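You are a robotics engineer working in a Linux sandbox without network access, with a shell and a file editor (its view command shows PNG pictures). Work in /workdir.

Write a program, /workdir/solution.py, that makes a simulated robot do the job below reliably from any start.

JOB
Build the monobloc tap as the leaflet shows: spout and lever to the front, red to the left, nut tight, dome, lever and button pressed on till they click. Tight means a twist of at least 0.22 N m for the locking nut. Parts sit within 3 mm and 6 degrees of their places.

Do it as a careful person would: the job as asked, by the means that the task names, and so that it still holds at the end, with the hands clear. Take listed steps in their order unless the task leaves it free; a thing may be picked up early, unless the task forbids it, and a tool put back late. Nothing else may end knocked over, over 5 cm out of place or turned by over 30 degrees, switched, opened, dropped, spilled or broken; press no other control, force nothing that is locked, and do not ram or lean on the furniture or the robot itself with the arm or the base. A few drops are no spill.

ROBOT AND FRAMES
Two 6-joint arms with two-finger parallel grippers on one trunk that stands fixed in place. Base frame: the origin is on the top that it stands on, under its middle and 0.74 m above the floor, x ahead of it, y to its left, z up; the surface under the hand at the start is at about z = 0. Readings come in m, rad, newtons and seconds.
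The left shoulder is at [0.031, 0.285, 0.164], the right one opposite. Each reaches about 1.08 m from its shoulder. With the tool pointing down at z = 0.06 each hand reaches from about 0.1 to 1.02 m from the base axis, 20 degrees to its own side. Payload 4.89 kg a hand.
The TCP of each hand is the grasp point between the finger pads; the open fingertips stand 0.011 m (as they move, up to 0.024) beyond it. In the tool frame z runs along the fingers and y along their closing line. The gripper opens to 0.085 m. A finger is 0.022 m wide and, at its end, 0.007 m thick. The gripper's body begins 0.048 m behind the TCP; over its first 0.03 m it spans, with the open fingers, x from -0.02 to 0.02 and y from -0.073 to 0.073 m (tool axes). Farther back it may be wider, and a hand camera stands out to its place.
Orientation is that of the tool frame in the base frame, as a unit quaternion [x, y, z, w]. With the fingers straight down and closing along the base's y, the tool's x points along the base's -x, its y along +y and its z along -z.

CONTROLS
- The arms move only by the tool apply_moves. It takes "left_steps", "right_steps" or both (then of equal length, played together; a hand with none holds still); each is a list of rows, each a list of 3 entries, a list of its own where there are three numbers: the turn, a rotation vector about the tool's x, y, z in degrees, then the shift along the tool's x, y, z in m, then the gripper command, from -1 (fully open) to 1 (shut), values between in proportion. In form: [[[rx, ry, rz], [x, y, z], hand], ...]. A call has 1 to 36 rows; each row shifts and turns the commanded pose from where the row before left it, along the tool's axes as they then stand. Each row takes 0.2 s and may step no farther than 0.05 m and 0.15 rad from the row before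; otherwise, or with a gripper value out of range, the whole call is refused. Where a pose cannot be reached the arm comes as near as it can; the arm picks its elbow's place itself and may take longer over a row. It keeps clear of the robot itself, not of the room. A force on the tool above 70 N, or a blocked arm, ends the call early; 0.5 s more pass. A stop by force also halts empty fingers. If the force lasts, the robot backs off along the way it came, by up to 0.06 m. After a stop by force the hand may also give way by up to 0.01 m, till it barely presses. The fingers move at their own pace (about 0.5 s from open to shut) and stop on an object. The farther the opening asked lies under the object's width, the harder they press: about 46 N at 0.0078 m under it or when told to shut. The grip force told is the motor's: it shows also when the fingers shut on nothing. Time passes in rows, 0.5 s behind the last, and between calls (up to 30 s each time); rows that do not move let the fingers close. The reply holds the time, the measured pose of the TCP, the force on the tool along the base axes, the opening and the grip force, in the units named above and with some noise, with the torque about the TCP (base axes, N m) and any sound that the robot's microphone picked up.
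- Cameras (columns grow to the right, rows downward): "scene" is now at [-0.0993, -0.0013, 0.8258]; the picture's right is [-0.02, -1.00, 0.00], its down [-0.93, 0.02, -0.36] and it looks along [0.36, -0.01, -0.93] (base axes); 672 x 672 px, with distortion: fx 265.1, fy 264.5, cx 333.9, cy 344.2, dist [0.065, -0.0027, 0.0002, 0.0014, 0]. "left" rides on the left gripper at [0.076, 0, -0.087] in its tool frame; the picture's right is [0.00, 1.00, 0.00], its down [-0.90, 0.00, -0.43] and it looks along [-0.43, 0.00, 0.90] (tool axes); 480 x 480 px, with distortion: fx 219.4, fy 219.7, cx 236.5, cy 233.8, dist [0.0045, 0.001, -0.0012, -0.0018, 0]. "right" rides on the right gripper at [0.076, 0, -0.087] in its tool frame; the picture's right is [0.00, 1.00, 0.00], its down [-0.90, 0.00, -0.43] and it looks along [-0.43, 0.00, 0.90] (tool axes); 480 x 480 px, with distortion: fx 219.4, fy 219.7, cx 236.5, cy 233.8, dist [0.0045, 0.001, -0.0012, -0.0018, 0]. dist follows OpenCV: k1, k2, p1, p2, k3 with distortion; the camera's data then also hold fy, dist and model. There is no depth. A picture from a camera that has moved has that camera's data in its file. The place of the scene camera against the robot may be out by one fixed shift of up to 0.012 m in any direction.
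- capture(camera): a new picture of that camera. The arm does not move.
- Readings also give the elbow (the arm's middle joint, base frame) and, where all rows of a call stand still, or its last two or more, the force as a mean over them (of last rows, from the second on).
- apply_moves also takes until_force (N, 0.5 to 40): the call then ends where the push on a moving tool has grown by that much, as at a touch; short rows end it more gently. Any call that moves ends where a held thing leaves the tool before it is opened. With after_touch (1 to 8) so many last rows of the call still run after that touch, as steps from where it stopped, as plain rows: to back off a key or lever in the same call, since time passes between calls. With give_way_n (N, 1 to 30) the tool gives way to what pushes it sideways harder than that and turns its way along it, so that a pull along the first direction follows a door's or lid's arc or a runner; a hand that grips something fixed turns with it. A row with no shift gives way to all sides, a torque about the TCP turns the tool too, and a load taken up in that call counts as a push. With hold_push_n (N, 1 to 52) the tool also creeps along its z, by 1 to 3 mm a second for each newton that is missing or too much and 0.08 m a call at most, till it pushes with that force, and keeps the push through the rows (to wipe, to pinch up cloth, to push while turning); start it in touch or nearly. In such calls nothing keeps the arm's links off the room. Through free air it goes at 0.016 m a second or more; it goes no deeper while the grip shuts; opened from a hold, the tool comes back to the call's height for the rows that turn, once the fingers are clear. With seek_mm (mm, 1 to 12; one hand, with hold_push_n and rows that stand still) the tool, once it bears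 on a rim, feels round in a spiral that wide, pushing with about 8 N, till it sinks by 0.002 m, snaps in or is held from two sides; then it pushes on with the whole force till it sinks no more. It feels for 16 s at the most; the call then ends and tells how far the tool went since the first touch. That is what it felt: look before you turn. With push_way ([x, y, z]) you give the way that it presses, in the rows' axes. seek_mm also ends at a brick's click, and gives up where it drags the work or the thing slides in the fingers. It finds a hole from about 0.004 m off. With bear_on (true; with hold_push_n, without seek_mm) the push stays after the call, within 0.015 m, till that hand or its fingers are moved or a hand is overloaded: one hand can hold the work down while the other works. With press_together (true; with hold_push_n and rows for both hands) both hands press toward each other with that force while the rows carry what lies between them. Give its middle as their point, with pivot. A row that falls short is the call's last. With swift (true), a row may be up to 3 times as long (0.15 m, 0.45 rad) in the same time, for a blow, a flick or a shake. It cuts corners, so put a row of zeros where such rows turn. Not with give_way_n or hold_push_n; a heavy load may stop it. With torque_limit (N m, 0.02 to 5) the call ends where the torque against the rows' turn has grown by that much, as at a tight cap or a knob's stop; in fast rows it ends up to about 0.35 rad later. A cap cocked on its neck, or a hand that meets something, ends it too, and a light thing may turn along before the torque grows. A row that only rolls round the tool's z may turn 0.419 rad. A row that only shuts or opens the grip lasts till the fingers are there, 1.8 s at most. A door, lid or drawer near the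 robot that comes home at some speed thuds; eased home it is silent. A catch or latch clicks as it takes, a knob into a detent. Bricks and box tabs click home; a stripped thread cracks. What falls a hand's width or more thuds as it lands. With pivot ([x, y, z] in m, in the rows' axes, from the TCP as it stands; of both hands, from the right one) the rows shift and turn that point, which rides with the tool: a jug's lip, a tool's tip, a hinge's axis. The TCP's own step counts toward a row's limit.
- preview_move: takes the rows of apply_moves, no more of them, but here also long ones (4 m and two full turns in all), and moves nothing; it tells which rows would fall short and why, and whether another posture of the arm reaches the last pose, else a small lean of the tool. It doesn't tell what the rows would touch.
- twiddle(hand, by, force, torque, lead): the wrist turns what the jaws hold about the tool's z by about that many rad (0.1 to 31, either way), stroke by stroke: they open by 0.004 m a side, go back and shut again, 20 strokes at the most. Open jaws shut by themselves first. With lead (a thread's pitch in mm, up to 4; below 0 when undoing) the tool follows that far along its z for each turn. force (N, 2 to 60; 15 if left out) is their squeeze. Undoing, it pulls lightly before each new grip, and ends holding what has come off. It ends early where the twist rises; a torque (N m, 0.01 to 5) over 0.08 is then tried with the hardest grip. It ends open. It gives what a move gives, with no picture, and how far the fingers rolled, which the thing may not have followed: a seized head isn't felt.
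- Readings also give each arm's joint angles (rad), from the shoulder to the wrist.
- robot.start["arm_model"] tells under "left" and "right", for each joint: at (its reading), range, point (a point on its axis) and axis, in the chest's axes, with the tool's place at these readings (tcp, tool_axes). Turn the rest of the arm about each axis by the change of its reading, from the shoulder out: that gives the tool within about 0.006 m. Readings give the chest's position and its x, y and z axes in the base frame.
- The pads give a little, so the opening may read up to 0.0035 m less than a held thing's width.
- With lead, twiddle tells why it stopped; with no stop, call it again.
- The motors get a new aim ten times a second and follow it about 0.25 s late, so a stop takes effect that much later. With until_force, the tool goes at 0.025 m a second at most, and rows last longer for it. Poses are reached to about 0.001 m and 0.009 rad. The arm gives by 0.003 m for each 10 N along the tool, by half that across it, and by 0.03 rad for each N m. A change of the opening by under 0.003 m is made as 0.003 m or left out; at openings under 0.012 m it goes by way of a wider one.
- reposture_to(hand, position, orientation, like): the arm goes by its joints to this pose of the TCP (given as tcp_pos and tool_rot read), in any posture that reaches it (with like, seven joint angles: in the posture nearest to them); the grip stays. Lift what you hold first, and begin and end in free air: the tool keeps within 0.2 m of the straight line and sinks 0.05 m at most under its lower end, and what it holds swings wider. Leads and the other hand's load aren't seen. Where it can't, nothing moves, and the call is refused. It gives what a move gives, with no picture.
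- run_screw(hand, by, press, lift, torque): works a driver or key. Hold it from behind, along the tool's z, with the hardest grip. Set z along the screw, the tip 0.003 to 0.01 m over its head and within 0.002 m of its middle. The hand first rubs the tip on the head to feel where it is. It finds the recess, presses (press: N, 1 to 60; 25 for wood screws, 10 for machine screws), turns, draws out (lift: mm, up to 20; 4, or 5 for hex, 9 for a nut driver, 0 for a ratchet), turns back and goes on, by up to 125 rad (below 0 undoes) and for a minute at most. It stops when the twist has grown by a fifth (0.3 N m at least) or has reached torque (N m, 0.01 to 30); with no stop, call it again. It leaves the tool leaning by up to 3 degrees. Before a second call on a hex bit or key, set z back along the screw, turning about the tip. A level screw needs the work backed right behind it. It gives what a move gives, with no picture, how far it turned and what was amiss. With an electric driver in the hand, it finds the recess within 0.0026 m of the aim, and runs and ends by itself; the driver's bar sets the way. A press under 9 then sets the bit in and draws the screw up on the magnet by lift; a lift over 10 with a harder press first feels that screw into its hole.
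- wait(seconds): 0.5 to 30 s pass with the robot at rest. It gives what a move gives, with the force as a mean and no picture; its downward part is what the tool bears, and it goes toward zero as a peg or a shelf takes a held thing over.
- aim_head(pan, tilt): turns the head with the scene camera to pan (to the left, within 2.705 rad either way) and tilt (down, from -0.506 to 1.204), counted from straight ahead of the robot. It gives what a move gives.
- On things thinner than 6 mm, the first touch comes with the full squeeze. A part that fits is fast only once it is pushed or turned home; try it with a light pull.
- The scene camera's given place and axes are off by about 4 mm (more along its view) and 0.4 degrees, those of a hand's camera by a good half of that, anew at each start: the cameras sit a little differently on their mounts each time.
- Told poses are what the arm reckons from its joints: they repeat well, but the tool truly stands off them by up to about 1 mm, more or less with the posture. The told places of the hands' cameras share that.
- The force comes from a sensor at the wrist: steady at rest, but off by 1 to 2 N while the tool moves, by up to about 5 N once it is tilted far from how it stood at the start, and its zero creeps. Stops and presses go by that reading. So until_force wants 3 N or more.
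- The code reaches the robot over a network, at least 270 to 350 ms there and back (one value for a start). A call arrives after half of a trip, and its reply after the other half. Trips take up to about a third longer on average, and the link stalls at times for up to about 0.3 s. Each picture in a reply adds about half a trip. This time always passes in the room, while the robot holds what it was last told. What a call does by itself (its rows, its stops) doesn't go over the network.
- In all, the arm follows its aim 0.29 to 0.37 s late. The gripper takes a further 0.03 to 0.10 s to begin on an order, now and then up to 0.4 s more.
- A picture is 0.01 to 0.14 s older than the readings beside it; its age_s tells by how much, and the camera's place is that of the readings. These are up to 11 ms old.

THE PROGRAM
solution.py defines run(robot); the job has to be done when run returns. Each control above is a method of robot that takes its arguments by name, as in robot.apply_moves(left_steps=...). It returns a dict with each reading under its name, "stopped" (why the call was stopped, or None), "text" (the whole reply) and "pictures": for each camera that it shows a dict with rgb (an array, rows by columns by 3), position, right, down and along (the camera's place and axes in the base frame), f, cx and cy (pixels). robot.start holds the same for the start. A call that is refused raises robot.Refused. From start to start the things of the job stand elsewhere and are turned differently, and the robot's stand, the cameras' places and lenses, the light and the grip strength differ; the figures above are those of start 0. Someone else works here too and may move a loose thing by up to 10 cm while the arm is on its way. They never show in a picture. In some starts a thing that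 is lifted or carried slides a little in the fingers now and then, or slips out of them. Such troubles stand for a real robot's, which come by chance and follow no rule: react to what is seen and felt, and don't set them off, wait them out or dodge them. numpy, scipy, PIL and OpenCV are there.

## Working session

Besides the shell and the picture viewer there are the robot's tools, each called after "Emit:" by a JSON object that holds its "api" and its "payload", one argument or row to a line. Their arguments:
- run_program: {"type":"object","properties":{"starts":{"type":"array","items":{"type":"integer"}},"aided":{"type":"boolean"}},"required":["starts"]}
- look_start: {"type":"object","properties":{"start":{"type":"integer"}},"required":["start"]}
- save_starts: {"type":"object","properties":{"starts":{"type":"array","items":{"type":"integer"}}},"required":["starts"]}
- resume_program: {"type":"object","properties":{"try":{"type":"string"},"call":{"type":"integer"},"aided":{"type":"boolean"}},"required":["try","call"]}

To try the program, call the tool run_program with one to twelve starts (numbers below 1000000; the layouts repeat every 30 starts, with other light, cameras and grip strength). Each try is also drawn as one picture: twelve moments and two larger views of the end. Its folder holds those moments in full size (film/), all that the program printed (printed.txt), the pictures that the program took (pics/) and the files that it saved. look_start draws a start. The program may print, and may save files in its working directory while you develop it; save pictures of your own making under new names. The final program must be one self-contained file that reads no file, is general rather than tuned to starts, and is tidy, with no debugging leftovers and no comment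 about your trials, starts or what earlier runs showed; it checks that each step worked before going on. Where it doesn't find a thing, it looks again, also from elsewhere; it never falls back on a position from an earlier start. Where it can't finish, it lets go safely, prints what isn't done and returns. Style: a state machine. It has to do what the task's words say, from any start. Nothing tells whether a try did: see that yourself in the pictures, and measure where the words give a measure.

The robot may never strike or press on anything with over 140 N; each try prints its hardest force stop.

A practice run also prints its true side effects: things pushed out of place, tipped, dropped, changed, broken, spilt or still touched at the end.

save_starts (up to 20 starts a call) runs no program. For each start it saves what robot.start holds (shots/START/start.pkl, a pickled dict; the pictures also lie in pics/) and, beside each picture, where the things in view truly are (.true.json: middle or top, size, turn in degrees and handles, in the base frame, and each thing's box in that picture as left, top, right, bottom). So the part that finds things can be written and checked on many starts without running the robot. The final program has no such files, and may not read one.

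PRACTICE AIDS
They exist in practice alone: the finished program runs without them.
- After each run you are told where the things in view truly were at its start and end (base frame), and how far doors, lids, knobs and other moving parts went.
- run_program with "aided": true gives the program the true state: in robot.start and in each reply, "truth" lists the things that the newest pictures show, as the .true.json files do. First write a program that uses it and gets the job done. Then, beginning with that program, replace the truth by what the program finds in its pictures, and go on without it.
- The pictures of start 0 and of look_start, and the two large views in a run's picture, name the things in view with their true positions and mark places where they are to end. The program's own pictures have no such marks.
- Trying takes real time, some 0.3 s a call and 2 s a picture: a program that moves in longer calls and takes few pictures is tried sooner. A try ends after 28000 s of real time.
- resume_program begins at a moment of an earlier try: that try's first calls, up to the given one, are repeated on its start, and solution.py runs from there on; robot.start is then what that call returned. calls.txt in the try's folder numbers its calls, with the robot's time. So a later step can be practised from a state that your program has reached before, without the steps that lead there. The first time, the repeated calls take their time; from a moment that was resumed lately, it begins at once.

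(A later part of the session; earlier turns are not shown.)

```bash
cd /workdir && cat src/30_view.py src/35_search.py
```

```text
# ---------------------------------------------------------------- pictures

CAMERA = frame(np.array([[0, -0.9034, -0.4287], [1, 0, 0], [0, -0.4287, 0.9034]]), [0.076, 0, -0.087])
MAT_COLOUR = np.array([88.0, 106.0, 78.0])


@dataclass(eq=False)
class Thing:
    """A shape at a pose. It is level if it stands flat on a known floor; merit tells how well it was seen."""
    shape: Shape
    pose: np.ndarray
    level: bool = True
    merit: float = 0.0

    @property
    def middle(self):
        return carry(self.pose, self.shape.middle)

    @property
    def skin(self):
        return carry(self.pose, self.shape.skin)

    def hides(self, eye, points):
        rays = unit(points - eye)
        near = np.linalg.norm(np.cross(rays, self.middle - eye), axis=1) < self.shape.radius
        if near.any():
            local = inverse(self.pose)
            near[near] = self.shape.hides(carry(local, eye), carry(local, points[near]))
        return near


def sample(image, pixels, interpolation=cv2.INTER_LINEAR):
    """The values of an image at a stack of (column, row) places; zero outside it."""
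    count = pixels.size // 2
    grid = np.zeros((count // 256 + 1, 256, 2), np.float32)
    grid.reshape(-1, 2)[:count] = pixels.reshape(-1, 2)
    values = cv2.remap(image, grid, None, interpolation).reshape(grid.size // 2, -1)
    return values[:count].reshape(pixels.shape[:-1] + image.shape[2:])


class View:
    """One picture, with the pose of its camera (x right, y down, z along the view)."""

    def __init__(self, picture, mount=np.eye(4), opening=None):
        axes = Rotation.from_matrix(np.column_stack([picture[k] for k in ('right', 'down', 'along')]))
        self.told = frame(axes.as_matrix(), picture['position'])
        self.pose = self.told @ mount
        self.focus = np.array([picture['f'], picture.get('fy', picture['f'])])
        self.centre = np.array([picture['cx'], picture['cy']])
        self.lens = np.array(picture.get('dist', np.zeros(5)), float)
        self.rgb = cv2.GaussianBlur(np.asarray(picture['rgb'], np.float32), (0, 0), 0.5)
        self.clear = np.pad(np.ones(np.subtract(self.rgb.shape[:2], 6), np.float32), 3)
        if opening is not None:
            self.blank_fingers(opening)
        red, green, blue = np.moveaxis(self.rgb, -1, 0)
        mat = (green > 1.03 * red) & (green > 1.12 * blue) & (green > 40) & (self.clear > 0)
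        self.mat_colour = np.median(self.rgb[mat], axis=0) if mat.sum() > 2000 else MAT_COLOUR
        self.rgb = self.rgb * (MAT_COLOUR / self.mat_colour).astype(np.float32)
        self.slopes = [cv2.Scharr(self.rgb, -1, *axis, scale=1 / 32) for axis in ((1, 0), (0, 1))]

    @property
    def eye(self):
        return self.pose[:3, 3]

    @property
    def tool(self):
        return self.told @ inverse(CAMERA)

    def pixels(self, points):
        """Where points of the base frame show."""
        local = (points - self.eye) @ self.pose[:3, :3]
        x, y = np.clip(np.moveaxis(local[..., :2] / np.maximum(local[..., 2:], 1e-3), -1, 0), -2.5, 2.5)
        k1, k2, p1, p2, k3 = self.lens
        r2 = x * x + y * y
        gain = 1 + r2 * (k1 + r2 * (k2 + r2 * k3))
        return np.stack([x * gain + 2 * p1 * x * y + p2 * (r2 + 2 * x * x),
                         y * gain + 2 * p2 * x * y + p1 * (r2 + 2 * y * y)], axis=-1) * self.focus + self.centre

    def blank_fingers(self, opening):
        """Marks the part of a hand camera's picture that the gripper covers."""
        tip, half = tip_reach(opening) / MM, opening / MM / 2
        for side in (-1, 1):
            for corners in (box((-11, 11), (half, half + 8), (tip - 38, tip)),
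                            box((-14, 14), (half + 3, half + 24), (tip - 60, tip - 36)),
                            box((-19, 19), (half / 2 + 8, half + 32), (-80, tip - 52)),
                            box((-20, 20), (0, 90), (-80, -50))):
                self.blank(carry(self.tool, corners.reshape(-1, 3) * [MM, side * MM, MM]))
        self.clear = cv2.erode(self.clear, np.ones((5, 5), np.uint8))

    def blank(self, points):
        """Leaves out what lies behind the hull of some points."""
        ahead = points[(points - self.eye) @ self.pose[:3, 2] > 0.01]
        if len(ahead) > 2:
            cv2.fillConvexPoly(self.clear, cv2.convexHull(self.pixels(ahead).round().astype(np.int32)), 0)

    def without(self, things):
        """The same picture with some things left out."""
        view = copy.copy(self)
        view.clear = self.clear.copy()
        for thing in things:
            view.blank(thing.skin)
        return view

    def across(self, points, directions):
        """Pixels of edge points, and the picture's directions square to the edges."""
        pixels = self.pixels(points)
        along = unit((self.pixels(points + directions * 0.1 * MM) - pixels) / MM)
        return pixels, along[..., ::-1] * [1, -1]

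    def edginess(self, pixels, normals, interpolation=cv2.INTER_LINEAR):
        """The contrast of the picture's edges that run square to the given normals."""
        dx, dy = (sample(slope, pixels, interpolation) for slope in self.slopes)
        nx, ny = normals[..., :1].astype(np.float32), normals[..., 1:].astype(np.float32)
        square, along = dx * nx + dy * ny, dx * ny - dy * nx
        return np.maximum(np.sqrt(dot(square, square)) - np.sqrt(dot(along, along)), 0)

    def outline(self, thing, others=()):
        """The edges of a thing that this picture shows: points and directions in the thing's frame, and lengths."""
        points, directions, lengths = thing.shape.outline(carry(inverse(thing.pose), self.eye), thing.pose[2, :3])
        seen = self.shows(carry(thing.pose, points), others)
        return points[seen], directions[seen], lengths[seen]

    def shows(self, points, others=()):
        """Which points are in the picture and hidden by none of some things."""
        seen = sample(self.clear, self.pixels(points)) > 0.99
        for other in others:
            seen[seen] = ~other.hides(self.eye, points[seen])
        return seen


def firmness(contrast):
    """Contrast on a scale from 0 (grain) to 1 (a plain edge)."""
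    return contrast ** 2 / (contrast ** 2 + 7.0 ** 2)


class EdgeMatch:
    """The edges of a picture that lie near a thing's outline."""

    def __init__(self, view, thing, others, reach):
        self.view = view
        self.slack = np.hypot(0.8, 0.45 * MM * view.focus[0] / np.linalg.norm(thing.middle - view.eye))
        self.points, directions, self.lengths = view.outline(thing, others)
        if not len(self.points):
            return
        self.pixels, self.normals = view.across(carry(thing.pose, self.points), directions @ thing.pose[:3, :3].T)
        steps = np.arange(-reach - 0.5, reach + 0.6, 0.5)
        places = self.pixels[:, None] + steps[:, None] * self.normals[:, None]
        contrast = view.edginess(places, self.normals[:, None], cv2.INTER_CUBIC) * sample(view.clear, places)
        before, peak, after = contrast[:, :-2], contrast[:, 1:-1], contrast[:, 2:]
        self.strengths = np.where((peak > before) & (peak >= after), firmness(peak), 0)
        self.offsets = steps[1:-1] + np.clip(0.25 * (after - before) / np.maximum(2 * peak - before - after, 1e-6), -1, 1)

    def travel(self, pose):
        """How far the outline moves across itself, in pixels, if the thing takes another pose."""
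        return dot(self.view.pixels(carry(pose, self.points)) - self.pixels, self.normals)

    def pull(self, travel, spread):
        """For each point, how much it is drawn to the edges near it, and how far."""
        misses = self.offsets - travel[:, None]
        weights = self.strengths * np.exp(-0.5 * (misses / spread) ** 2)
        total = weights.sum(axis=1)
        return total / (total + 0.25), dot(weights, misses) / (total + 1e-9)

    def agreement(self):
        return (self.strengths * np.exp(-0.5 * (self.offsets / self.slack) ** 2)).max(axis=1)


def twist(values):
    """A small motion from a shift and a rotation vector."""
    return frame(Rotation.from_rotvec(values[3:]).as_matrix(), values[:3])


def fit(thing, views, leeway, others=(), reach=4.0, axes=np.eye(3), mount_leeway=None):
    """Draws a thing's outline onto the edges of some pictures and returns it there.

    leeway tells how far off its pose may be, as shifts along and turns about the given axes. With mount_leeway
    the camera's seat on the hand is fitted too, and the views are corrected by it.
    """
    scales = np.concatenate([leeway, np.zeros(6) if mount_leeway is None else mount_leeway])
    free = np.flatnonzero(scales)
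    pivot, cameras = frame(axes, thing.middle), [view.pose for view in views]

    def placed(values):
        full = np.zeros(12)
        full[free] = values * scales[free]
        for view, camera in zip(views, cameras):
            view.pose = camera @ twist(full[6:])
        return pivot @ twist(full[:6]) @ inverse(pivot) @ thing.pose

    values = np.zeros(len(free))
    for spreads in (reach * np.array([0.6, 0.5, 0.4, 0.3]), (1.2, 1.0, 0.9, 0.8), (0.8, 0.7, 0.6, 0.6)):
        current = Thing(thing.shape, placed(values))
        matches = [EdgeMatch(view, current, others, max(2.5 * spreads[0], 2.0)) for view in views]
        matches = [match for match in matches if len(match.points)]
        if not matches:
            break
        slopes = []
        for nudge in 0.01 * np.eye(len(free)):
            pose = placed(values + nudge)
            slopes.append([match.travel(pose) / 0.01 for match in matches])
        slopes, change = [np.column_stack(columns) for columns in zip(*slopes)], 0 * values
        for spread in np.repeat(spreads, 2):
            normal, drive = np.eye(len(free)), -(values + change)
            for match, slope in zip(matches, slopes):
                weights, misses = match.pull(slope @ change, spread)
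                weights = weights * match.lengths / (6 * MM) / spread ** 2
                normal, drive = normal + slope.T * weights @ slope, drive + slope.T @ (weights * misses)
            change = change + np.linalg.solve(normal, drive)
        values = values + change
    return replace(thing, pose=placed(values))


def edge_score(thing, views, others=()):
    """The share of a thing's outline that lies on edges of the pictures."""
    matches = [match for match in (EdgeMatch(view, thing, others, 2.5) for view in views) if len(match.points)]
    return sum(match.agreement() @ match.lengths for match in matches) / (sum(m.lengths.sum() for m in matches) + 0.01)


# ---------------------------------------------------------------- finding things

def ramp(value, zero, one):
    return np.clip((value - zero) / (one - zero), 0, 1)


def colour_likeness(rgb):
    """How well pixels that are balanced on the mat agree with each colour, along a new first axis."""
    red, green, blue = np.moveaxis(np.log(np.maximum(rgb, 0) + 8), -1, 0)
    warm, cool, light = red - green, blue - green, (red + green + blue) / 3 - np.log(98)
    likeness = {
        MAT: ramp(np.hypot(warm + 0.165, cool + 0.275), 0.11, 0.06) * ramp(light, -0.7, -0.45) * ramp(light, 0.5, 0.35),
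        WHITE: ramp(np.hypot(warm + 0.055, cool + 0.11), 0.15, 0.07) * ramp(light, -0.6, -0.2),
        WOOD: ramp(np.hypot(warm - 0.14, cool + 0.36), 0.19, 0.11),
        DARK: ramp(light, -0.25, -0.5),
        BRASS: ramp(cool, -0.38, -0.5) * ramp(warm, -0.14, -0.06) * ramp(warm, 0.55, 0.4),
        BLUE: ramp(cool, 0.08, 0.22) * ramp(cool - warm, 0.15, 0.4),
        RED: ramp(warm, 0.1, 0.35) * ramp(warm + cool, -0.05, 0.15),
        CHROME: ramp(warm + cool, -0.4, -0.3) * ramp(np.abs(cool + 0.08), 0.38, 0.26) * ramp(warm, 0.3, 0.18)}
    return np.array([likeness[colour] for colour in sorted(likeness)])


def colour_score(thing, views, others=()):
    """How well the pictures show a thing's colours where they belong; each colour counts alike."""
    hits, counts = np.zeros(MAT), np.zeros(MAT)
    for view in views:
        points, colours, weights = thing.shape.face(carry(inverse(thing.pose), view.eye), thing.pose[2, :3])
        places = carry(thing.pose, points)
        weights = weights * view.shows(places, others)
        likeness = colour_likeness(sample(view.rgb, view.pixels(places)))[colours, np.arange(len(colours))]
        hits, counts = hits + np.bincount(colours, weights * likeness, MAT), counts + np.bincount(colours, weights, MAT)
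    trust = np.minimum(counts, 4)
    return (trust @ (hits / (counts + 1e-9)) + 0.25) / (trust.sum() + 0.5)


def score(thing, views, others=()):
    """From 0 to 1, how well the pictures bear out that a thing is where it is said to be."""
    return edge_score(thing, views, others) * (0.25 + 0.75 * colour_score(thing, views, others))


def share_in_view(thing, view, others=()):
    return view.shows(carry(thing.pose, thing.shape.spots[::10]), others).mean()


class Overhead:
    """A picture redrawn as if its camera looked straight down, as maps of colours and of edges by their direction."""

    FOCUS, HALF, DIRECTIONS = 250, 360, 8

    def __init__(self, view):
        self.eye = view.eye
        steps = (np.arange(2 * self.HALF) - self.HALF) / self.FOCUS
        pixels = view.pixels(self.eye + np.stack(np.broadcast_arrays(steps, steps[:, None], -1), axis=-1))
        rgb, clear = sample(view.rgb, pixels), sample(view.clear, pixels) > 0.99
        dx, dy = (cv2.Scharr(rgb, -1, *axis, scale=1 / 32) for axis in ((1, 0), (0, 1)))
        lopsided, skew = dot(dx, dx) - dot(dy, dy), 2 * dot(dx, dy)
        contrast = np.sqrt(np.hypot(lopsided, skew))
        strength = firmness(contrast * np.minimum(1, 2.5 * contrast / (cv2.dilate(contrast, np.ones((3, 3))) + 1) - 1.3).clip(0))
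        direction = np.arctan2(skew, lopsided) / 2
        edges = [strength * ramp(np.abs(wrap(direction - k * np.pi / self.DIRECTIONS, np.pi)), 32 * DEG, 15 * DEG)
                 for k in range(self.DIRECTIONS)]
        self.seeds = [(np.argwhere((edge > 0.4) & clear)[:, ::-1] - self.HALF) / self.FOCUS for edge in edges]
        self.maps = np.array([np.where(clear, cv2.dilate(layer.astype(np.float32), np.ones((2, 2))), 0.2)
                              for layer in (*edges, *colour_likeness(rgb))], np.float32)

    def read(self, layers, points, places):
        """The maps' values at some points of a pattern, for each of the places that it is shifted to."""
        gain = self.FOCUS / (self.eye[2] - points[:, 2])
        column, row = (np.clip((places[:, k, None] + points[:, k] - self.eye[k]) * gain + self.HALF + 1,
                               0, 2 * self.HALF - 1).astype(int) for k in (0, 1))
        return self.maps[layers, row, column]

    def proposals(self, shape, stance, yaws):
        """(merit, pose) for where a shape's look from above turns up, in one stance turned by each yaw."""
        above = carry(inverse(stance), carry(stance, shape.middle) + 1.5 * UP)
        rim, directions, lengths = shape.outline(above, stance[2, :3])
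        rim, directions = (part[evenly(lengths, 48)] for part in (rim, directions))
        spots, colours, _ = shape.face(above, stance[2, :3])
        spots, colours = (part[evenly(1 / np.bincount(colours)[colours] ** 0.5, 24 * bool(len(colours)))]
                          for part in (spots, colours))
        found = []
        for pose in turn(UP, yaws) @ stance:
            edge, along = carry(pose, rim), directions @ pose[:3, :3].T
            if edge[:, 2].max() > self.eye[2] - 0.03:
                break
            layers = np.rint(np.arctan2(along[:, 0], -along[:, 1]) / np.pi * self.DIRECTIONS).astype(int) % self.DIRECTIONS
            places = np.vstack([self.eye[:2] + self.seeds[layers[k]] * (self.eye[2] - edge[k, 2]) - edge[k, :2]
                                for k in (2, 15, 28, 41)])
            places = places[on_bench(places + carry(pose, shape.middle)[:2])]
            merit = self.read(layers[::4], edge[::4], places).mean(axis=1)
            places = places[np.argsort(-merit)[:400 if len(yaws) > 1 else 4000]]
            paint = self.read(colours + self.DIRECTIONS, carry(pose, spots), places)
            merit = self.read(layers, edge, places).mean(axis=1) * (0.25 + 0.75 * (paint.sum(axis=1) + 1) / (len(spots) + 1))
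            for _ in range(3 if len(yaws) > 1 else 8):
                if len(merit) and merit.max() > 0.2:
                    best = merit.argmax()
                    found.append((merit[best], moved(pose, [*places[best], 0])))
                    merit[np.abs(places - places[best]).max(axis=1) < 0.012] = 0
        return found


@dataclass
class Stance:
    """A way for a shape to lie: its pose over the origin, and the span of yaws to try for it, in degrees."""
    pose: np.ndarray
    yaws: float
    level: bool


def lying(shape, roll=0, pitch=0, floor=0.0, yaws=360, level=None):
    """The stance of a shape that is tipped by some degrees and set down on a floor."""
    pose = turn(X, roll * DEG) @ turn(Y, pitch * DEG)
    pose = moved(pose, UP * (floor - carry(pose, shape.skin)[:, 2].min()))
    return Stance(pose, yaws, roll % 180 == pitch % 180 == 0 if level is None else level)


ON_FLOOR = np.array([5 * MM, 5 * MM, 0.2 * MM, 0.1 * DEG, 0.1 * DEG, 8 * DEG])
ANYHOW = np.array([5 * MM, 5 * MM, 2 * MM, 5 * DEG, 5 * DEG, 8 * DEG])


def refit(thing, views, others=(), reach=4.0):
    """A thing fitted anew to some pictures, with the merit that they give it."""
    thing = fit(thing, views, ON_FLOOR if thing.level else ANYHOW, others, reach)
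    return replace(thing, merit=score(thing, views, others))


def likeliest(shape, poses, views, others=()):
    """The shape at that one of some poses which the pictures bear out best."""
    things = [Thing(shape, pose) for pose in poses]
    return max((replace(thing, merit=score(thing, views, others)) for thing in things), key=lambda thing: thing.merit)


def on_bench(places):
    return (places[:, 0] > -0.05) & (places[:, 0] < 0.8) & (np.abs(places[:, 1]) < 0.75)


def search(shape, stances, views, overheads, others=(), tries=8, share=0.55):
    """The likeliest places of a shape in some pictures, the best first."""
    proposals = []
    for stance, overhead in itertools.product(stances, overheads):
        span = np.ptp(carry(stance.pose, shape.spots)[:, :2], axis=0).max()
        count = min(int(span * stance.yaws * DEG / (7 * MM)) + 1, 120)
        yaws = (np.arange(count) / count - 0.5) * stance.yaws * DEG
        proposals += [(*proposal, stance) for proposal in overhead.proposals(shape, stance.pose, yaws)]
    tried, found = [], []
    for _, pose, stance in sorted(proposals, key=lambda proposal: -proposal[0]):
        thing = Thing(shape, pose, stance.level)
        rivals = [other for other, kind in tried if kind is stance and np.linalg.norm(other.middle - thing.middle) < 0.012]
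        if len(rivals) > 3 or any(np.linalg.norm(rotation_between(other.pose, pose)) < 14 * DEG for other in rivals):
            continue
        useful = [view for view in views if share_in_view(thing, view, others) > share]
        if useful:
            tried.append((thing, stance))
            found.append(refit(thing, useful, others, reach=3.0))
        if len(tried) >= tries:
            break
    return sorted(found, key=lambda thing: -thing.merit)


IN_FINGERS = np.array([3 * MM, 0.4 * MM, 3 * MM, 0.7 * DEG, 5 * DEG, 1.5 * DEG])


def search_in_hand(held, view, pads):
    """Where a held thing may have slid to, the likeliest first: along the pads, and about their closing line.

    pads is a pose between them, with the tool's axes.
    """
    ray = unit(held.middle - view.eye)
    across, along = combinations(np.arange(-16, 16.1, 1) * MM, np.arange(-12, 12.1, 3) * MM)
    offsets = np.outer(across, np.cross(pads[:3, 1], ray)) + np.outer(along, ray)
    proposals = []
    for angle in np.arange(-120, 121, 4) * DEG:
        pose = pads @ turn(Y, angle) @ inverse(pads) @ held.pose
        points, directions, lengths = view.outline(Thing(held.shape, pose))
        if lengths.sum() > 0.02:
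            some = evenly(lengths, 70)
            pixels, normals = view.across(carry(pose, points[some]) + offsets[:, None], directions[some] @ pose[:3, :3].T)
            clear = sample(view.clear, pixels)
            merits = (firmness(view.edginess(pixels, normals)) * clear).sum(axis=1) / (clear.sum(axis=1) + 10)
            proposals.append((merits.max(), moved(pose, offsets[merits.argmax()])))
    found = [fit(Thing(held.shape, pose), [view], IN_FINGERS, reach=3, axes=pads[:3, :3])
             for _, pose in sorted(proposals, key=lambda proposal: -proposal[0])[:10]]
    return sorted((replace(thing, merit=score(thing, [view])) for thing in found), key=lambda thing: -thing.merit)
```

```bash
cd /workdir && cat src/40_parts.py src/50_hand.py src/55_plan.py
```

```text
# ---------------------------------------------------------------- the parts and how they are held

EVERY_WAY = tuple(range(0, 360, 15))
BLOCK_TOP = 38 * MM
BODY_TOP = 131 * MM
REST_TOP = 8.5 * MM


@dataclass
class Hold:
    """A stretch of a part for the pads to close on, in millimetres and degrees in the part's frame.

    The fingertips may reach by depth beyond its middle, and the pads may close at any of the turns about its axis.
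    """
    middle: tuple
    width: float
    depth: float
    turns: tuple = EVERY_WAY
    axis_pitch: float = 0

    @property
    def opening(self):
        return min(self.width * MM + 14 * MM, FULL_OPENING)

    def tip_height(self, poses):
        """The height of the fingertips' lowest corner at some tool poses."""
        x, y, z = np.moveaxis(poses[..., 2, :3], -1, 0)
        return (poses[..., 2, 3] + z * tip_reach(self.width * MM)
                - np.abs(x) * PAD_HALF_WIDTH - np.abs(y) * (self.opening / 2 + 4 * MM))

    def grasps(self, leans=(0,), sideways=(0,), depths=None):
        """Tool poses in the part's frame, and how far each is from the best grip."""
        turns, leans, sideways, depths = combinations(self.turns, leans, sideways, depths or (self.depth,))
        offsets = np.column_stack([sideways * MM, 0 * depths, depths * MM - tip_reach(self.width * MM)])
        place = frame(origin=np.array(self.middle) * MM) @ turn(Y, self.axis_pitch * DEG)
        poses = place @ turn(UP, turns * DEG) @ turn(Y, leans * DEG) @ HAND_DOWN @ frame(origin=offsets)
        return poses, np.abs(sideways) / 15 + 0.5 * (1 - depths / self.depth)


@dataclass(eq=False)
class Part:
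    """A part of the tap. Heights are those of its origin over the bench.

    It goes down the tap without force as far as snug and ends at seat. It is fitted by the first of its holds.
    The fingertips, at press_opening, feel and press a face that lies crown over its origin. It is set down
    in the last of its stances, and may fall into any of its odd stances.
    """
    name: str
    shape: Shape
    snug: float
    seat: float
    holds: list
    stances: list
    odd_stances: list = field(default_factory=list)
    keyed: bool = False
    screws: bool = False
    clicks: bool = False
    crown: float = None
    press_opening: float = 0.0


def standing(shape, yaws):
    return [lying(shape, yaws=yaws)]


def tumbled(shape, yaws, *pitches):
    """The stances of a round part that has fallen."""
    return [lying(shape, floor=BLOCK_TOP, yaws=yaws), lying(shape, floor=REST_TOP, yaws=yaws),
            *(lying(shape, pitch=pitch, yaws=360 if pitch % 180 else yaws) for pitch in pitches)]


def bearing_ring(name, snug, seat):
    return Part(name, BEARING_RING, snug, seat, [Hold((0, 0, 6), 50.8, 5)],
                standing(BEARING_RING, 0), tumbled(BEARING_RING, 0, 15, 45, 90))


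PARTS = [
    Part('base ring', BASE_RING, 0.080, 0.038, [Hold((0, 0, 6), 56.8, 5)],
         standing(BASE_RING, 0), tumbled(BASE_RING, 0, 15, 45, 135, 165, 180)),
    bearing_ring('lower bearing ring', 0.077, 0.048),
    Part('spout', SPOUT, 0.056, 0.056, [Hold((-55, 0, 38), 20.8, 13, (0, 180)), Hold((-60, 0, 40), 20.8, 10, axis_pitch=-66)],
         [lying(SPOUT, floor=REST_TOP, level=False), lying(SPOUT, pitch=-19)],
         [lying(SPOUT, roll=90, pitch=0), lying(SPOUT, roll=-90, pitch=0)], keyed=True),
    bearing_ring('upper bearing ring', 0.106, 0.106),
    Part('cartridge', CARTRIDGE, 0.100, 0.100, [Hold((0, 0, 58), 8.8, 8, (0, 90, 180, 270)), Hold((0, 0, 24), 34.8, 10)],
         standing(CARTRIDGE, 360), tumbled(CARTRIDGE, 360, 90), keyed=True, crown=0.066),
    Part('locking nut', NUT, 0.126, 0.121, [Hold((0, 0, 21), 31.5, 5, tuple(range(30, 360, 60))), Hold((0, 0, 9), 46.6, 8)],
         standing(NUT, 60), tumbled(NUT, 60, 90, 124, 180), screws=True, crown=0.026, press_opening=0.018),
    Part('dome', DOME, 0.118, 0.1145, [Hold((0, 0, 15), 52.7, 7)],
         standing(DOME, 0), tumbled(DOME, 0, 90, 180), clicks=True, crown=0.035, press_opening=0.033),
    Part('lever', LEVER, 0.154, 0.150, [Hold((0, 0, 15), 39.5, 7, (0, 180)), Hold((0, 0, 15), 39.5, 7)],
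         standing(LEVER, 360), [lying(LEVER, pitch=-24), lying(LEVER, pitch=176), lying(LEVER, roll=90), lying(LEVER, roll=-90)],
         keyed=True, clicks=True, crown=0.025, press_opening=0.016),
    Part('button', BUTTON, 0.178, 0.175, [Hold((0, 0, 6.5), 18, 5)],
         standing(BUTTON, 360), tumbled(BUTTON, 360, 90, 180), keyed=True, clicks=True, crown=0.009),
]

SWIVEL_HOLD = Hold((-125, 0, 69), 20.8, 9, (0, 180))
FOUND, SURE = 0.28, 0.4


class Bench:
    """What is known to stand and lie on the bench."""

    def __init__(self):
        self.fixtures, self.built, self.loose = [], [], []

    def __iter__(self):
        return iter(self.fixtures + self.built + self.loose)

    def besides(self, thing):
        return [other for other in self if other is not thing]

    @property
    def spout(self):
        """The spout, once it is on the tap."""
        return next((thing for thing in self.built if thing.shape is SPOUT), None)

    def find_fixtures(self, views):
        """Looks for the things that stay where they are, and returns the block with the tap's body, if it shows."""
        overheads = [Overhead(view) for view in views]
        self.fixtures = []
        for shape, yaws, share in ((BLOCK, 60, 0.55), (LEAFLET, 50, 0.1), (CARTON, 50, 0.1), (REST, 360, 0.55)):
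            found = search(shape, standing(shape, yaws), views, overheads, self.fixtures, 12, share)
            self.fixtures += [thing for thing in found[:1] if thing.merit > 0.25]
        return next((thing for thing in self.fixtures if thing.shape is BLOCK), None)

    def scan(self, views, parts, fallen=None):
        """Brings the places of some loose parts up to date; one of them may have fallen and lie in any way."""
        solid, candidates = self.fixtures + self.built, []
        for thing in self.loose:
            others = self.besides(thing)
            useful = [view for view in views
                      if np.linalg.norm(thing.middle - view.eye) < 0.4 and share_in_view(thing, view, others) > 0.55]
            candidates.append(refit(thing, useful, others) if useful else thing)

        wanted, overheads = [part.shape for part in parts], []
        for part in {part.shape: part for part in parts}.values():
            odd = fallen is not None and fallen.shape is part.shape
            if odd or sum(thing.shape is part.shape and thing.merit > SURE for thing in candidates) < wanted.count(part.shape):
                printed = [thing for thing in solid if thing.shape in (LEAFLET, CARTON)]
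                overheads = overheads or [Overhead(view.without(printed)) for view in views]
                candidates += search(part.shape, part.stances, views, overheads, solid)
                for stance in part.odd_stances if odd else ():
                    candidates += search(part.shape, [stance], views, overheads, solid, tries=3)

        self.loose, free = [], [view.without([]) for view in views]
        for thing in sorted(candidates, key=lambda thing: -thing.merit - thing.shape.radius):
            shares = [(share_in_view(thing, whole), share_in_view(thing, rest)) for whole, rest in zip(views, free)]
            taken = any(whole > 0.5 for whole, _ in shares) and all(rest < 0.6 * whole or whole <= 0.5 for whole, rest in shares)
            near = any(np.linalg.norm(thing.middle - other.middle) < 0.015 for other in self.loose)
            if thing.merit > FOUND and thing.shape in wanted and not taken and not near:
                wanted.remove(thing.shape)
                self.loose.append(thing)
                free = [view.without([thing]) for view in free]


# ---------------------------------------------------------------- moving a hand

TRAVEL_MARGIN = 0.018


class Trouble(Exception):
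    """A step went wrong and has to be taken anew."""


class Slip(Trouble):
    """The part has left the fingers."""


class Hand:
    """One arm with its gripper and camera; it keeps clear of the things that are known on the bench."""

    def __init__(self, robot, name, bench):
        self.robot, self.name, self.bench = robot, name, bench
        self.side = 1 if name == 'left' else -1
        self.easy_yaw = -self.side * 35 * DEG
        self.other = self.tap = self.load = None
        self.mount = np.eye(4)
        self.opening, self.load_width = FULL_OPENING, 0.0
        self.sounds = ''
        self.read(robot.start)
        self.aim = self.rest = self.pose

    def read(self, reply):
        def reading(key):
            return np.array(reply[f'{self.name}_{key}'], float)

        self.pose = frame(Rotation.from_quat(reading('tool_rot')).as_matrix(), reading('tcp_pos'))
        self.force, self.width = reading('force'), float(reading('gripper_width'))
        self.stop = reply.get('stopped') or ''
        self.sounds += str(reply.get('heard') or '')

    def body_gaps(self, posture, opening):
        """Room to spare between this arm and the robot itself; negative where a pose is out of reach."""
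        points, radii = hand_balls(opening)
        hand, wrist, arm = (posture.place(points), radii), posture.link_balls(6, 8), posture.link_balls(3, 5)
        other = Posture(-self.side, self.other.rest)
        points, radii = hand_balls(FULL_OPENING)
        tool = np.stack([other.place(points)] * 2, axis=2)
        fixed = (np.concatenate([MAST[0], other.links, tool[:, radii > 0.012]], axis=1),
                 np.concatenate([MAST[1], Posture.RADII + 0.015, radii[radii > 0.012] + 0.03]))
        gaps = [capsule_gaps(*hand, posture.links[:, :6], Posture.RADII[:6]),
                capsule_gaps(*wrist, posture.links[:, :4], Posture.RADII[:4] + 0.01),
                capsule_gaps(*hand, *fixed), capsule_gaps(*wrist, *fixed) - 0.01, capsule_gaps(*arm, *fixed) - 0.01]
        return np.where(posture.reachable, np.hstack(gaps).min(axis=1) - SELF_MARGIN, -1)

    def bench_gaps(self, posture, opening, load=None, things=None, floor=0.0):
        """How far the arm and its load stay from the things on the bench, as far as they stand above a floor."""
        points, radii = hand_balls(opening)
        if load:
            skin = carry(load.pose, load.shape.skin[::len(load.shape.skin) // 120 + 1])
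            points, radii = np.vstack([points, skin]), np.concatenate([radii, np.zeros(len(skin))])
        links, link_radii = posture.link_balls(4, 8)
        centres = np.concatenate([posture.place(points), links], axis=1)
        radii = np.concatenate([radii, link_radii + 0.01])
        skin = np.vstack([np.empty((0, 3)), *(thing.skin for thing in (self.bench if things is None else things))])
        nearest = cKDTree(skin[skin[:, 2] > floor + 2 * MM]).query(centres, distance_upper_bound=0.11)[0]
        return np.minimum((centres[..., 2] - radii)[:, radii > 0.01].min(axis=1) - floor, (nearest - radii).min(axis=1))

    def rows(self, path):
        path = np.concatenate([[self.aim], path])
        turns = rotation_between(path[:-1], path[1:]) / DEG
        shifts = (inverse(path[:-1]) @ path[1:])[:, :3, 3]
        command = float(np.clip(1 - 2 * self.opening / FULL_OPENING, -1, 1))
        return [[rotation.tolist(), offset.tolist(), command] for rotation, offset in zip(turns, shifts)]

    def allowed(self, path):
        """Whether the robot can follow a path; where it passes near itself, the robot is asked."""
        spare = self.body_gaps(Posture(self.side, path), self.width).min()
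        if spare < -0.01 or spare > 0.02:
            return spare > 0
        rows = self.rows(path[np.unique(np.linspace(0, len(path) - 1, 36).astype(int))])
        return f'{self.name} hand would fall short' not in self.robot.preview_move(**{f'{self.name}_steps': rows})

    def follow(self, path, **options):
        """Moves through the poses of a path, a row for each; True if a force that was asked for ended it."""
        for first in range(0, len(path), 36):
            piece, before = np.array(path[first:first + 36]), self.aim
            self.read(self.robot.apply_moves(**{f'{self.name}_steps': self.rows(piece)}, **options))
            self.aim = piece[-1]
            if self.load and ('left the tool' in self.stop or self.width < self.load_width - 4 * MM):
                self.aim, self.load = self.pose, None
                raise Slip('it slipped out of the fingers')
            if 'as was asked' in self.stop and 'until_force' in options:
                way = unit(piece[-1, :3, 3] - before[:3, 3])
                self.aim = moved(before, way * dot(way, self.pose[:3, 3] - before[:3, 3]))
                return True
            if self.stop or 'hold_push_n' in options or distance(self.aim, self.pose) > 0.02:
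                self.aim = self.pose
            if self.stop and not options:
                raise Trouble(f'the {self.name} arm was stopped: {self.stop}')
        return False

    def slide(self, offset, stride=0.025, **options):
        """Moves straight by an offset along the base axes."""
        rows = int(np.linalg.norm(offset) / stride) + 1
        return self.follow(moved(self.aim, np.arange(1, rows + 1)[:, None] / rows * offset), **options)

    def feel(self, offset, force):
        """Moves slowly by an offset; True if it met that force on the way."""
        return self.slide(offset, 0.005 if np.linalg.norm(offset) > 0.02 else 0.002, until_force=force)

    def grip(self, opening):
        self.opening = min(opening, FULL_OPENING)
        self.follow([self.aim] * 2)

    def route(self, goal):
        """The lowest path to a pose that keeps clear of everything, or None."""
        ends = Posture(self.side, np.array([self.aim, goal]))
        margins = np.minimum(self.bench_gaps(ends, self.width, self.load) - 0.003, TRAVEL_MARGIN)
        lowest = min(self.aim[2, 3], goal[2, 3])
        for height, arc in itertools.product(np.arange(lowest, max(lowest + 0.01, 0.46), 0.04), (False, True)):
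            corners = [self.aim, *(moved(end, UP * max(height - end[2, 3], 0)) for end in ends.poses), goal]
            legs = [Posture(self.side, glide(self.side, a, b, 0.015, arc)) for a, b in zip(corners, corners[1:])]
            if all(leg.reachable.all() and self.bench_gaps(leg, self.width, self.load).min() >= margin
                   for leg, margin in zip(legs, (margins[0], margins.min(), margins[1]))):
                legs = [glide(self.side, a, b, 0.025 if self.load else 0.045, arc)
                        for a, b in zip(corners, corners[1:]) if not np.allclose(a, b)] or [goal[None]]
                path = np.concatenate([np.concatenate([leg, leg[-1:]]) for leg in legs])[:-1]
                if self.allowed(path):
                    return path
        return None

    def go(self, goal):
        path = self.route(goal)
        if path is None:
            raise Trouble(f'the {self.name} arm has no free way')
        self.follow(path)
        self.aim = frame(self.aim[:3, :3], self.pose[:3, 3])

    def settle(self, goal, tolerance=0.7 * MM):
        """Takes out what is left between the measured pose and a goal."""
        for gain in (1.0, 0.6, 0.5):
            offset, rotation = goal[:3, 3] - self.pose[:3, 3], rotation_between(self.pose, goal)
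            if np.linalg.norm(offset) < tolerance and np.linalg.norm(rotation) < 0.012:
                return
            gain *= 0.6 if np.linalg.norm(offset) < 2 * MM else 1.0
            self.follow(glide(self.side, self.aim, moved(self.aim @ turn(rotation, gain), gain * offset), 0.02))

    def park(self):
        self.rest = moved(HAND_DOWN, [0.36, self.side * 0.56, 0.36])
        if distance(self.aim, self.rest) > 0.01:
            self.opening = FULL_OPENING
            self.go(self.rest)

    def look(self):
        return View(self.robot.capture(camera=self.name)['pictures'][self.name], self.mount, self.width)


# ---------------------------------------------------------------- choosing a grasp

LOOK_HEIGHT = 0.11


@dataclass
class Plan:
    """How to take a part: grasp is the tool's pose in its frame, and spin its yaw on the tap.

    Without a spin the part can't go to the tap from this grasp, and is first set down where it can.
    """
    hand: Hand
    hold: Hold
    grasp: np.ndarray
    spin: float = None


def room_beside(thing, spout):
    """How far a thing lies from under the spout's pipe."""
    pipe_line = carry(spout.pose, np.outer(np.linspace(0.04, 0.17, 27), -X))
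    return cKDTree(thing.skin[:, :2]).query(pipe_line[:, :2])[0].min() - 0.01


def taking_costs(hand, hold, thing, picks, others):
    """How awkward it is to come down to some tool poses round a thing; infinite where it can't be done."""
    floor = thing.skin[:, 2].min()
    way = Posture(hand.side, np.concatenate([moved(picks, UP * height) for height in (0, 0.02, 0.05, LOOK_HEIGHT)]))
    end = Posture(hand.side, picks)
    body, room, own = (gaps.reshape(4, -1).min(axis=0) for gaps in (
        hand.body_gaps(way, hold.opening), hand.bench_gaps(way, hold.opening, things=others, floor=floor),
        hand.bench_gaps(way, hold.opening, things=[thing], floor=floor)))
    closing = hand.bench_gaps(end, (hold.width + 7) * MM, things=[thing], floor=floor)
    possible = (body > 0) & (room > 3 * MM) & (own > 3 * MM) & (closing > MM) & (hold.tip_height(picks) > floor + 0.3 * MM)
    costs = (2 * ramp(room, 0.015, 0) + ramp(body, 0.03, 0) + 0.1 * np.abs(end.roll)
             + np.linalg.norm(picks[:, :3, 3] - SHOULDER * [1, hand.side, 1], axis=1))
    return np.where(possible, costs, np.inf)


def fitting_plans(hand, part, thing, others):
    """(cost, plan) for the grasps that can take a part straight to the tap."""
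    hold = part.holds[0]
    grasps = hold.grasps()[0]
    yaws = heading(grasps @ HAND_DOWN)
    spins = 0 * yaws if part.keyed else hand.easy_yaw - yaws
    picks = thing.pose @ grasps
    costs = taking_costs(hand, hold, thing, picks, others) + np.where(picks[:, 2, 2] < -0.6, 0, np.inf)
    beside = [other for other in others if other.shape is not BLOCK and other not in hand.bench.built]
    for height in (part.snug, 0.21):
        posture = Posture(hand.side, moved(hand.tap, UP * height) @ turn(UP, spins) @ grasps)
        free = (hand.body_gaps(posture, hold.opening) > 0) & (hand.bench_gaps(posture, hold.opening, things=beside) > 0.008)
        costs = np.where(free, costs, np.inf)
    axis_behind_fingers = inverse(grasps)[:, 0, 3] < -0.02
    costs = costs + 0.3 * np.abs(wrap(yaws + spins - hand.easy_yaw)) + 4 * axis_behind_fingers
    return [(cost, Plan(hand, hold, grasp, spin)) for cost, grasp, spin in zip(costs, grasps, spins) if cost < np.inf]


def righted(part, hold, grasps, rest):
    """Tool poses that stand a held part over the origin, tipped by rest at the most, and how far it has to drop there."""
    up = part.stances[-1].pose[2, :3] @ grasps[:, :3, :3]
    angles = np.maximum(np.arccos(np.clip(-up[:, 2], -1, 1)) - rest, 0)
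    tools = HAND_DOWN @ frame(Rotation.from_rotvec(unit(np.cross(UP, up) + 1e-6 * Y) * angles[:, None]).as_matrix())
    held = tools @ inverse(grasps)
    bottom = (held[:, 2, :3] @ part.shape.spots.T).min(axis=1) + held[:, 2, 3]
    lowest = np.minimum(bottom, hold.tip_height(tools) - MM)
    middle = held[:, :2, :3] @ part.shape.middle + held[:, :2, 3]
    return moved(tools, -np.column_stack([middle, lowest])), bottom - lowest


def set_down_pose(hand, part, hold, grasp, rest, near, without=None):
    """A tool pose that sets a held part down on a free spot near a place, where it can well be taken anew; or None."""
    others = hand.bench.besides(without)
    spots = np.column_stack(combinations(np.arange(0.16, 0.53, 0.03), np.arange(-0.45, 0.46, 0.03), [0.0]))
    room = cKDTree(np.vstack([other.skin for other in others]) * [1, 1, 0]).query(spots)[0] - min(part.shape.radius, 0.05)
    handy = np.hypot(spots[:, 0] - SHOULDER[0], SHOULDER[1] - np.abs(spots[:, 1])) > 0.31
    costs = np.linalg.norm(spots - near, axis=1) + 0.5 * ramp(room, 0.09 if rest else 0.06, 0.02)
    spots = spots[np.argsort(np.where(handy & (room > 0.02), costs, np.inf))[:50:2]]
    spot, yaw = combinations(range(len(spots)), np.arange(-180, 180, 30) * DEG)
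    poses = moved(turn(UP, yaw) @ righted(part, hold, grasp[None], rest)[0], spots[spot])
    load, free = Thing(part.shape, inverse(grasp)), True
    for height in (0, 0.05):
        posture = Posture(hand.side, moved(poses, UP * height))
        free = free & (hand.body_gaps(posture, hold.opening) > 0.005) & (
            hand.bench_gaps(posture, hold.opening, load, others) > 0.008)
    costs = 0.1 * spot + 0.3 * np.abs(posture.roll - Posture(hand.side, hand.aim).roll)
    for pose in poses[free][np.argsort(costs[free])][:30]:
        stood = Thing(part.shape, pose @ load.pose)
        if rest or any(cost < 4 for taker in (hand, hand.other) for cost, _ in fitting_plans(taker, part, stood, others)):
            return pose
    return None


def moving_plans(hand, part, thing, rest):
    """(cost, plan) for the grasps from which a part can be set down elsewhere, tipped by rest at the most."""
    plans, floor = [], thing.skin[:, 2].min()
    for hold in part.holds:
        grasps, costs = hold.grasps(range(-180, 180, 10), (0, -4, 4, -7.5, 7.5), (hold.depth, hold.depth / 2 + 1, 3))
        picks = thing.pose @ grasps
        keep = (picks[:, 2, 2] < -0.4) & (hold.tip_height(picks) > floor + 0.3 * MM) & Posture(hand.side, picks).reachable
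        if keep.any():
            grasps, costs, picks = grasps[keep], costs[keep], picks[keep]
            places, drops = righted(part, hold, grasps, rest)
            clear = hand.bench_gaps(Posture(hand.side, moved(places, [0.5, 0, 0])), hold.opening, things=[]) > 0.008
            costs = costs + 1.5 * ((np.pi - tilt(picks)) ** 2 + (np.pi - tilt(places)) ** 2) + 200 * drops
            usable = np.flatnonzero(clear & (drops < 5 * MM) & (hand.body_gaps(Posture(hand.side, picks), hold.opening) > 0))
            best = usable[np.argsort(costs[usable])[:200]]
            if len(best):
                costs = costs[best] + taking_costs(hand, hold, thing, picks[best], hand.bench.besides(thing))
                plans += [(cost, Plan(hand, hold, grasp)) for cost, grasp in zip(costs, grasps[best]) if cost < np.inf]
    return plans


def rests(pose):
    """The tilts at which a part may be set down for a gain, the best first."""
    return np.arange(0, max(tilt(pose) - 35 * DEG, DEG), 20 * DEG)


def choose_plan(hands, part, thing):
    """The best way to take a part, or None."""
    def first_possible(plans, rest=None):
        for _, plan in sorted(plans, key=lambda entry: entry[0])[:12]:
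            if rest is not None and set_down_pose(plan.hand, part, plan.hold, plan.grasp, rest, thing.middle, thing) is None:
                continue
            if plan.hand.route(moved(thing.pose @ plan.grasp, UP * LOOK_HEIGHT)) is not None:
                return plan
        return None

    plan = first_possible([entry for hand in hands for entry in fitting_plans(hand, part, thing, hand.bench.besides(thing))])
    for rest in rests(thing.pose):
        plan = plan or first_possible([entry for hand in hands for entry in moving_plans(hand, part, thing, rest)], rest)
    return plan


def look_pose(hand, place, range_, unlike=None):
    """A tool pose from which the hand's camera sees a place from above, by a ray unlike a given one; or None."""
    yaw, pitch, off_centre = combinations(*(np.array(angles) * DEG for angles in (
        range(-150, 181, 30), (0, 12, 25, -12), (0, 12, 25))))
    tools = turn(UP, yaw) @ turn(Y, pitch) @ HAND_DOWN
    rays = (tools @ turn(Y, off_centre - 25 * DEG))[:, :3, 2]
    tools = moved(tools, place - range_ * rays - tools[:, :3, :3] @ CAMERA[:3, 3])
    posture = Posture(hand.side, tools)
    eyes = (tools @ CAMERA)[:, :3, 3]
    free = ((hand.body_gaps(posture, FULL_OPENING) > 0) & (hand.bench_gaps(posture, FULL_OPENING) > 0.025)
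            & (tools[:, 2, 3] > 0.13) & (rays[:, 2] < -0.8))
    costs = 0.3 * np.abs(posture.roll - Posture(hand.side, hand.aim).roll) + np.abs(pitch) + off_centre / 2
    if unlike is not None:
        costs = costs + 20 * np.maximum(rays @ unlike - 0.8, 0)
    for best in np.flatnonzero(free)[np.argsort(costs[free])][:10]:
        if not any(thing.hides(eyes[best], place[None])[0] for thing in hand.bench.fixtures) and hand.route(tools[best]) is not None:
            return tools[best]
    return None
```

```bash
cd /workdir && cat dev/spy.py lg.py dv.py build.py; ls dev runs | head -80
```

```text
import builtins as _b, time as _t, pickle as _pk, traceback as _tb
_SH={'chrome base ring':BASE_RING,'bearing ring':BEARING_RING,'swivel spout':SPOUT,'tap cartridge':CARTRIDGE,'locking nut':NUT,'chrome dome':DOME,'tap lever':LEVER,'red and blue button':BUTTON,'spout rest':REST,'mixer tap carton':CARTON,'leaflet':LEAFLET,'block':BLOCK}
_NM={v:k for k,v in _SH.items()}
_log=open('log.txt','w'); _ev=[]; _st={'n':0,'pic':0,'t':0,'truth':[]}
def _w(*a): _b.print(*a,file=_log,flush=True)
def print(*a): _b.print('[%d]'%_st['n'],*a); _w('PRINT',*a)
def _f(x):
    if isinstance(x,Thing): return '%s(%s y%.1f t%.1f m%.2f%s)'%(_NM[x.shape].split()[-1] if x.shape is not BASE_RING else 'base',' '.join('%.1f'%v for v in x.middle/MM),heading(x.pose)/DEG,tilt(x.pose)/DEG,x.merit,'' if x.level else ' L')
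    if isinstance(x,View): return 'pic%d'%x.n
    if isinstance(x,(float,np.floating)): return '%.4f'%x
    if isinstance(x,np.ndarray) and x.ndim==1: return '['+' '.join('%.4f'%v for v in x)+']'
    if isinstance(x,(list,tuple)): return '['+' '.join(map(_f,x))+']'
    return str(x)
def _p(x):
    if isinstance(x,Thing): return ('thing',_NM[x.shape],x.pose,x.level,x.merit)
    if isinstance(x,View): return ('view',x.n,x.pose,x.op)
    if isinstance(x,(list,tuple)): return [_p(y) for y in x]
    return x
def _truth(shape): return ' '.join('TRUE(%s y%.0f t%.0f)'%(' '.join('%.0f'%(v/MM) for v in t['centre']),wrap(t['yaw']+90,360),t.get('tilt',0)) for t in _st['truth'] if _SH.get(t['name']) is shape)
class _Spy:
    def __init__(s,r): s.r=r; s.start=r.start; s.Refused=r.Refused
    def __getattr__(s,k):
        def call(**kw):
            _st['n']+=1
            if _st['n']>750: raise SystemError('call cap')
            try: o=getattr(s.r,k)(**kw)
            except s.Refused as e: _w('  #%d %s REFUSED %s'%(_st['n'],k,e)); raise
            if k=='capture':
                _st['pic']+=1
                if 'truth' in o: _st['truth']=o['truth']
            elif k!='preview_move':
                h=kw.get('hand') or ('left' if 'left_steps' in kw else 'right'); rows=kw.get(h+'_steps',[])
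                _w('  #%d t%.0f %s %s%d %s -> %s F%s T%s w%.1f %s %s'%(_st['n'],o['time_s'],'' if k=='apply_moves' else k,h[0],len(rows),{a:b for a,b in kw.items() if 'steps' not in a and a not in('hand','push_way')} or '',
                   ' '.join('%.1f'%(v/MM) for v in o[h+'_tcp_pos']),np.round(o[h+'_force'],1).tolist(),np.round(o[h+'_wrist_torque'],2).tolist(),o[h+'_gripper_width']/MM,o.get('heard') or '',(o.get('stopped') or '')[:90]))
            return o
        return call
def _note(self,label,*a):
    _w(label.upper(),*map(_f,a),_truth(self.part.shape) if self.todo else '')
    _ev.append((label,self.part.name if self.todo else '',_st['pic'],_p(a),_p(list(self.bench)),self.hand.pose,self.hand.mount,_st['truth']))
    _pk.dump(_ev,open('events.pkl','wb'))
Job.note=_note
_look=Hand.look
def _lk(self):
    v=_look(self); v.n=_st['pic']; v.op=self.width; return v
Hand.look=_lk
_scan=Job.scan
def _sc(self,views):
    t=_t.process_time(); _scan(self,views); self.note('scan',views,self.bench.loose,round(_t.process_time()-t,1))
Job.scan=_sc
def _wrap(name):
    f=getattr(Job,name)
    def g(self):
        _w('== %s %s #%d cpu%.0f'%(name,self.part.name if self.todo else '',_st['n'],_t.process_time())); return f(self)
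    setattr(Job,name,g)
for _n in 'survey calibrate locate approach take set_down bring insert screw examine press recover finish give_up align uncover push_down'.split():
    if hasattr(Job,_n): _wrap(_n)
def run(robot):
    try: Job(_Spy(robot)).run()
    except Exception: _w(_tb.format_exc()); raise
import sys,re
# lg.py run from_call to_call [-v]: compact log
f,a,b=sys.argv[1],int(sys.argv[2]),int(sys.argv[3]); v='-v' in sys.argv; n=0
for l in open('runs/%s/log.txt'%f):
    m=re.search(r'#(\d+)',l[:60])
    if m: n=int(m.group(1))
    if n>b: break
    if n<a: continue
    if l.startswith('  #'):
        if not v and not re.search(r'stopped|snap|REFUSED|twiddle|hold_push|thud|click|crack',l): continue
        l=re.sub(r'stopped in row (\d+) \(\w+ hand\): ',r'STOP\1 ',l); l=re.sub(r'the force on the tool changed.*','force',l); l=re.sub(r' T\[.*?\]','',l) if '-t' not in sys.argv else l
    if l.startswith('SCAN'):
        if '-s' not in sys.argv: continue
    print(l.rstrip()[:420 if l.startswith('SCAN') else 200])
import json,glob,os,pickle,time,sys
from core import *
from mont import mont
exec(open("/workdir/dev/collect.py").read().split("def look_pose")[0])
def loadpic(f):
    f=f.replace('.png',''); d=json.load(open(f+'.json')); d['rgb']=cv2.imread(f+'.png')[...,::-1]; return d
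def loadrun(run):
    """list of (label, cam, picture dict, width)"""
    fs=[f for f in sorted(glob.glob(run+'/pics/*.png')) if '/000_' not in f]
    src=run+'/log.txt' if os.path.exists(run+'/log.txt') else run+'/printed.txt'
    L=[l.split() for l in open(src) if l.startswith('PIC')]
    assert len(fs)==len(L),(len(fs),len(L))
    return [(l[1],l[2],loadpic(f),float(l[3]) if l[2]!='scene' else None) for f,l in zip(fs,L)]
def crop(v,thing,size=300,pad=1.25,draw=True,others=(),half=None):
    c=v.pixels(thing.middle); h=half or pad*thing.shape.radius/np.linalg.norm(thing.middle-v.eye)*v.focus[0]; k=size/2/h
    M=np.array([[k,0,size/2-k*c[0]],[0,k,size/2-k*c[1]]])
    im=cv2.warpAffine(np.clip(v.rgb*(0.6+0.4*v.clear[...,None])*1.15,0,255)[...,::-1].astype(np.uint8),M,(size,size),flags=cv2.INTER_CUBIC)
    if draw:
        p,_,_=v.outline(thing,others)
        if len(p):
            for q in v.pixels(carry(thing.pose,p))@M[:,:2].T+M[:,2]: cv2.circle(im,(int(q[0]*16),int(q[1]*16)),14,(255,0,255),-1,cv2.LINE_AA,4)
    return im
FLAT=np.array([0.01,0.01,0,0,0,0.1]); MOUNT=np.array([2*MM]*3+[0.25*DEG]*3)
def calib(run,block=None):
    block=block or BLOCK
    P=loadrun(run); tap=np.array([float(x) for x in [l for l in open(run+'/log.txt' if os.path.exists(run+'/log.txt') else run+'/printed.txt') if l.startswith('TAP')][0][4:].strip('[] \n').split()]); out={}
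    for cam in('left','right'):
        V=[View(p,opening=w) for l,c,p,w in P if l=='block' and c==cam]
        b=Thing(block,frame(origin=tap))
        b=max([fit(Thing(block,moved(b.pose,[dx,dy,0])),V,FLAT,reach=10) for dx in(-.008,.008) for dy in (-.008,.008)],key=lambda t:edge_score(t,V))
        b=fit(b,V,FLAT,reach=5,mount_leeway=MOUNT); b=fit(b,V,FLAT,reach=2,mount_leeway=MOUNT)
        out[cam]=(inverse(V[0].told)@V[0].pose,b,V)
    return P,out
def closeups(D,name):
    """(run, truth, [views])"""
    for run,d in D.items():
        for t in d['things']:
            if t['name']!=name: continue
            V=[View(p,d['mount'][c],w) for l,c,p,w in d['P'] if l==name.replace(' ','_')]
            c=np.array(t['centre']); V=[v for v in V if np.linalg.norm(v.pixels(c)-[240,180])<80]
            if V: yield run,t,V
def objs(d):
    out=[('block',Thing(BLOCK,d['block']))]+[(k,Thing(SH[k],p)) for k,p in d['objs'][1:]]
    return out+[(t['name'],Thing(SH[t['name']],tpose(t))) for t in d['things'] if t['name'] in('leaflet','mixer tap carton')]
def views(d,pred=lambda l:True):
    return [(l,View(p,d['mount'].get(c,np.eye(4)),w)) for l,c,p,w in d['P'] if pred(l)]
SH['block']=BLOCK
class Ev:
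    """events of a spied run"""
    def __init__(s,run):
        s.run='/workdir/runs/'+run; s.ev=pickle.load(open(s.run+'/events.pkl','rb'))
        s.files=sorted([f for f in glob.glob(s.run+'/pics/*.png') if '/000_' not in f],key=lambda f:int(os.path.basename(f).split('_')[0]))
    def un(s,x):
        if isinstance(x,tuple) and x and isinstance(x[0],str) and x[0]=='thing': return Thing(SH[x[1]],x[2],x[3],x[4])
        if isinstance(x,tuple) and x and isinstance(x[0],str) and x[0]=='view':
            v=View(loadpic(s.files[x[1]-1]),opening=x[3]); v.pose=x[2]; v.n=x[1]; v.op=x[3]; return v
        if isinstance(x,list): return [s.un(y) for y in x]
        return x
    def get(s,label,pics=None):
        for l,part,pic,a,bench,pose,mount,truth in s.ev:
            if l==label and pic<=len(s.files) and (pics is None or pic in pics):
                yield dict(part=part,pic=pic,a=s.un(a),bench=s.un(bench),pose=pose,mount=mount,truth=truth)
def trues(e,shape): return [t for t in e['truth'] if SH.get(t['name']) is shape]
import glob,sys
parts=[open(f).read() for f in sorted(glob.glob('/workdir/src/*.py'))]
txt=''.join(parts).rstrip()+'\n'
open('/workdir/core.py','w').write(txt)
for f in sys.argv[1:]: txt+='\n\n'+open(f).read()
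open('/workdir/solution.py','w').write(txt)
dev:
bundle.py
collect.py
colstat.py
mkset.py
spy.py
thand.py
tplan.py
tsearch.py

runs:
002_start1
004_start4
005_start4
006_start4
007_start5
008_start20
009_start0
010_start8
011_start8
012_start8
013_start8
014_start8
015_start0
015_start1
015_start10
015_start3
016_start0
016_start1
016_start3
017_start10
017_start12
017_start15
017_start18
017_start21
017_start27
017_start29
017_start5
018_start0
018_start1
```

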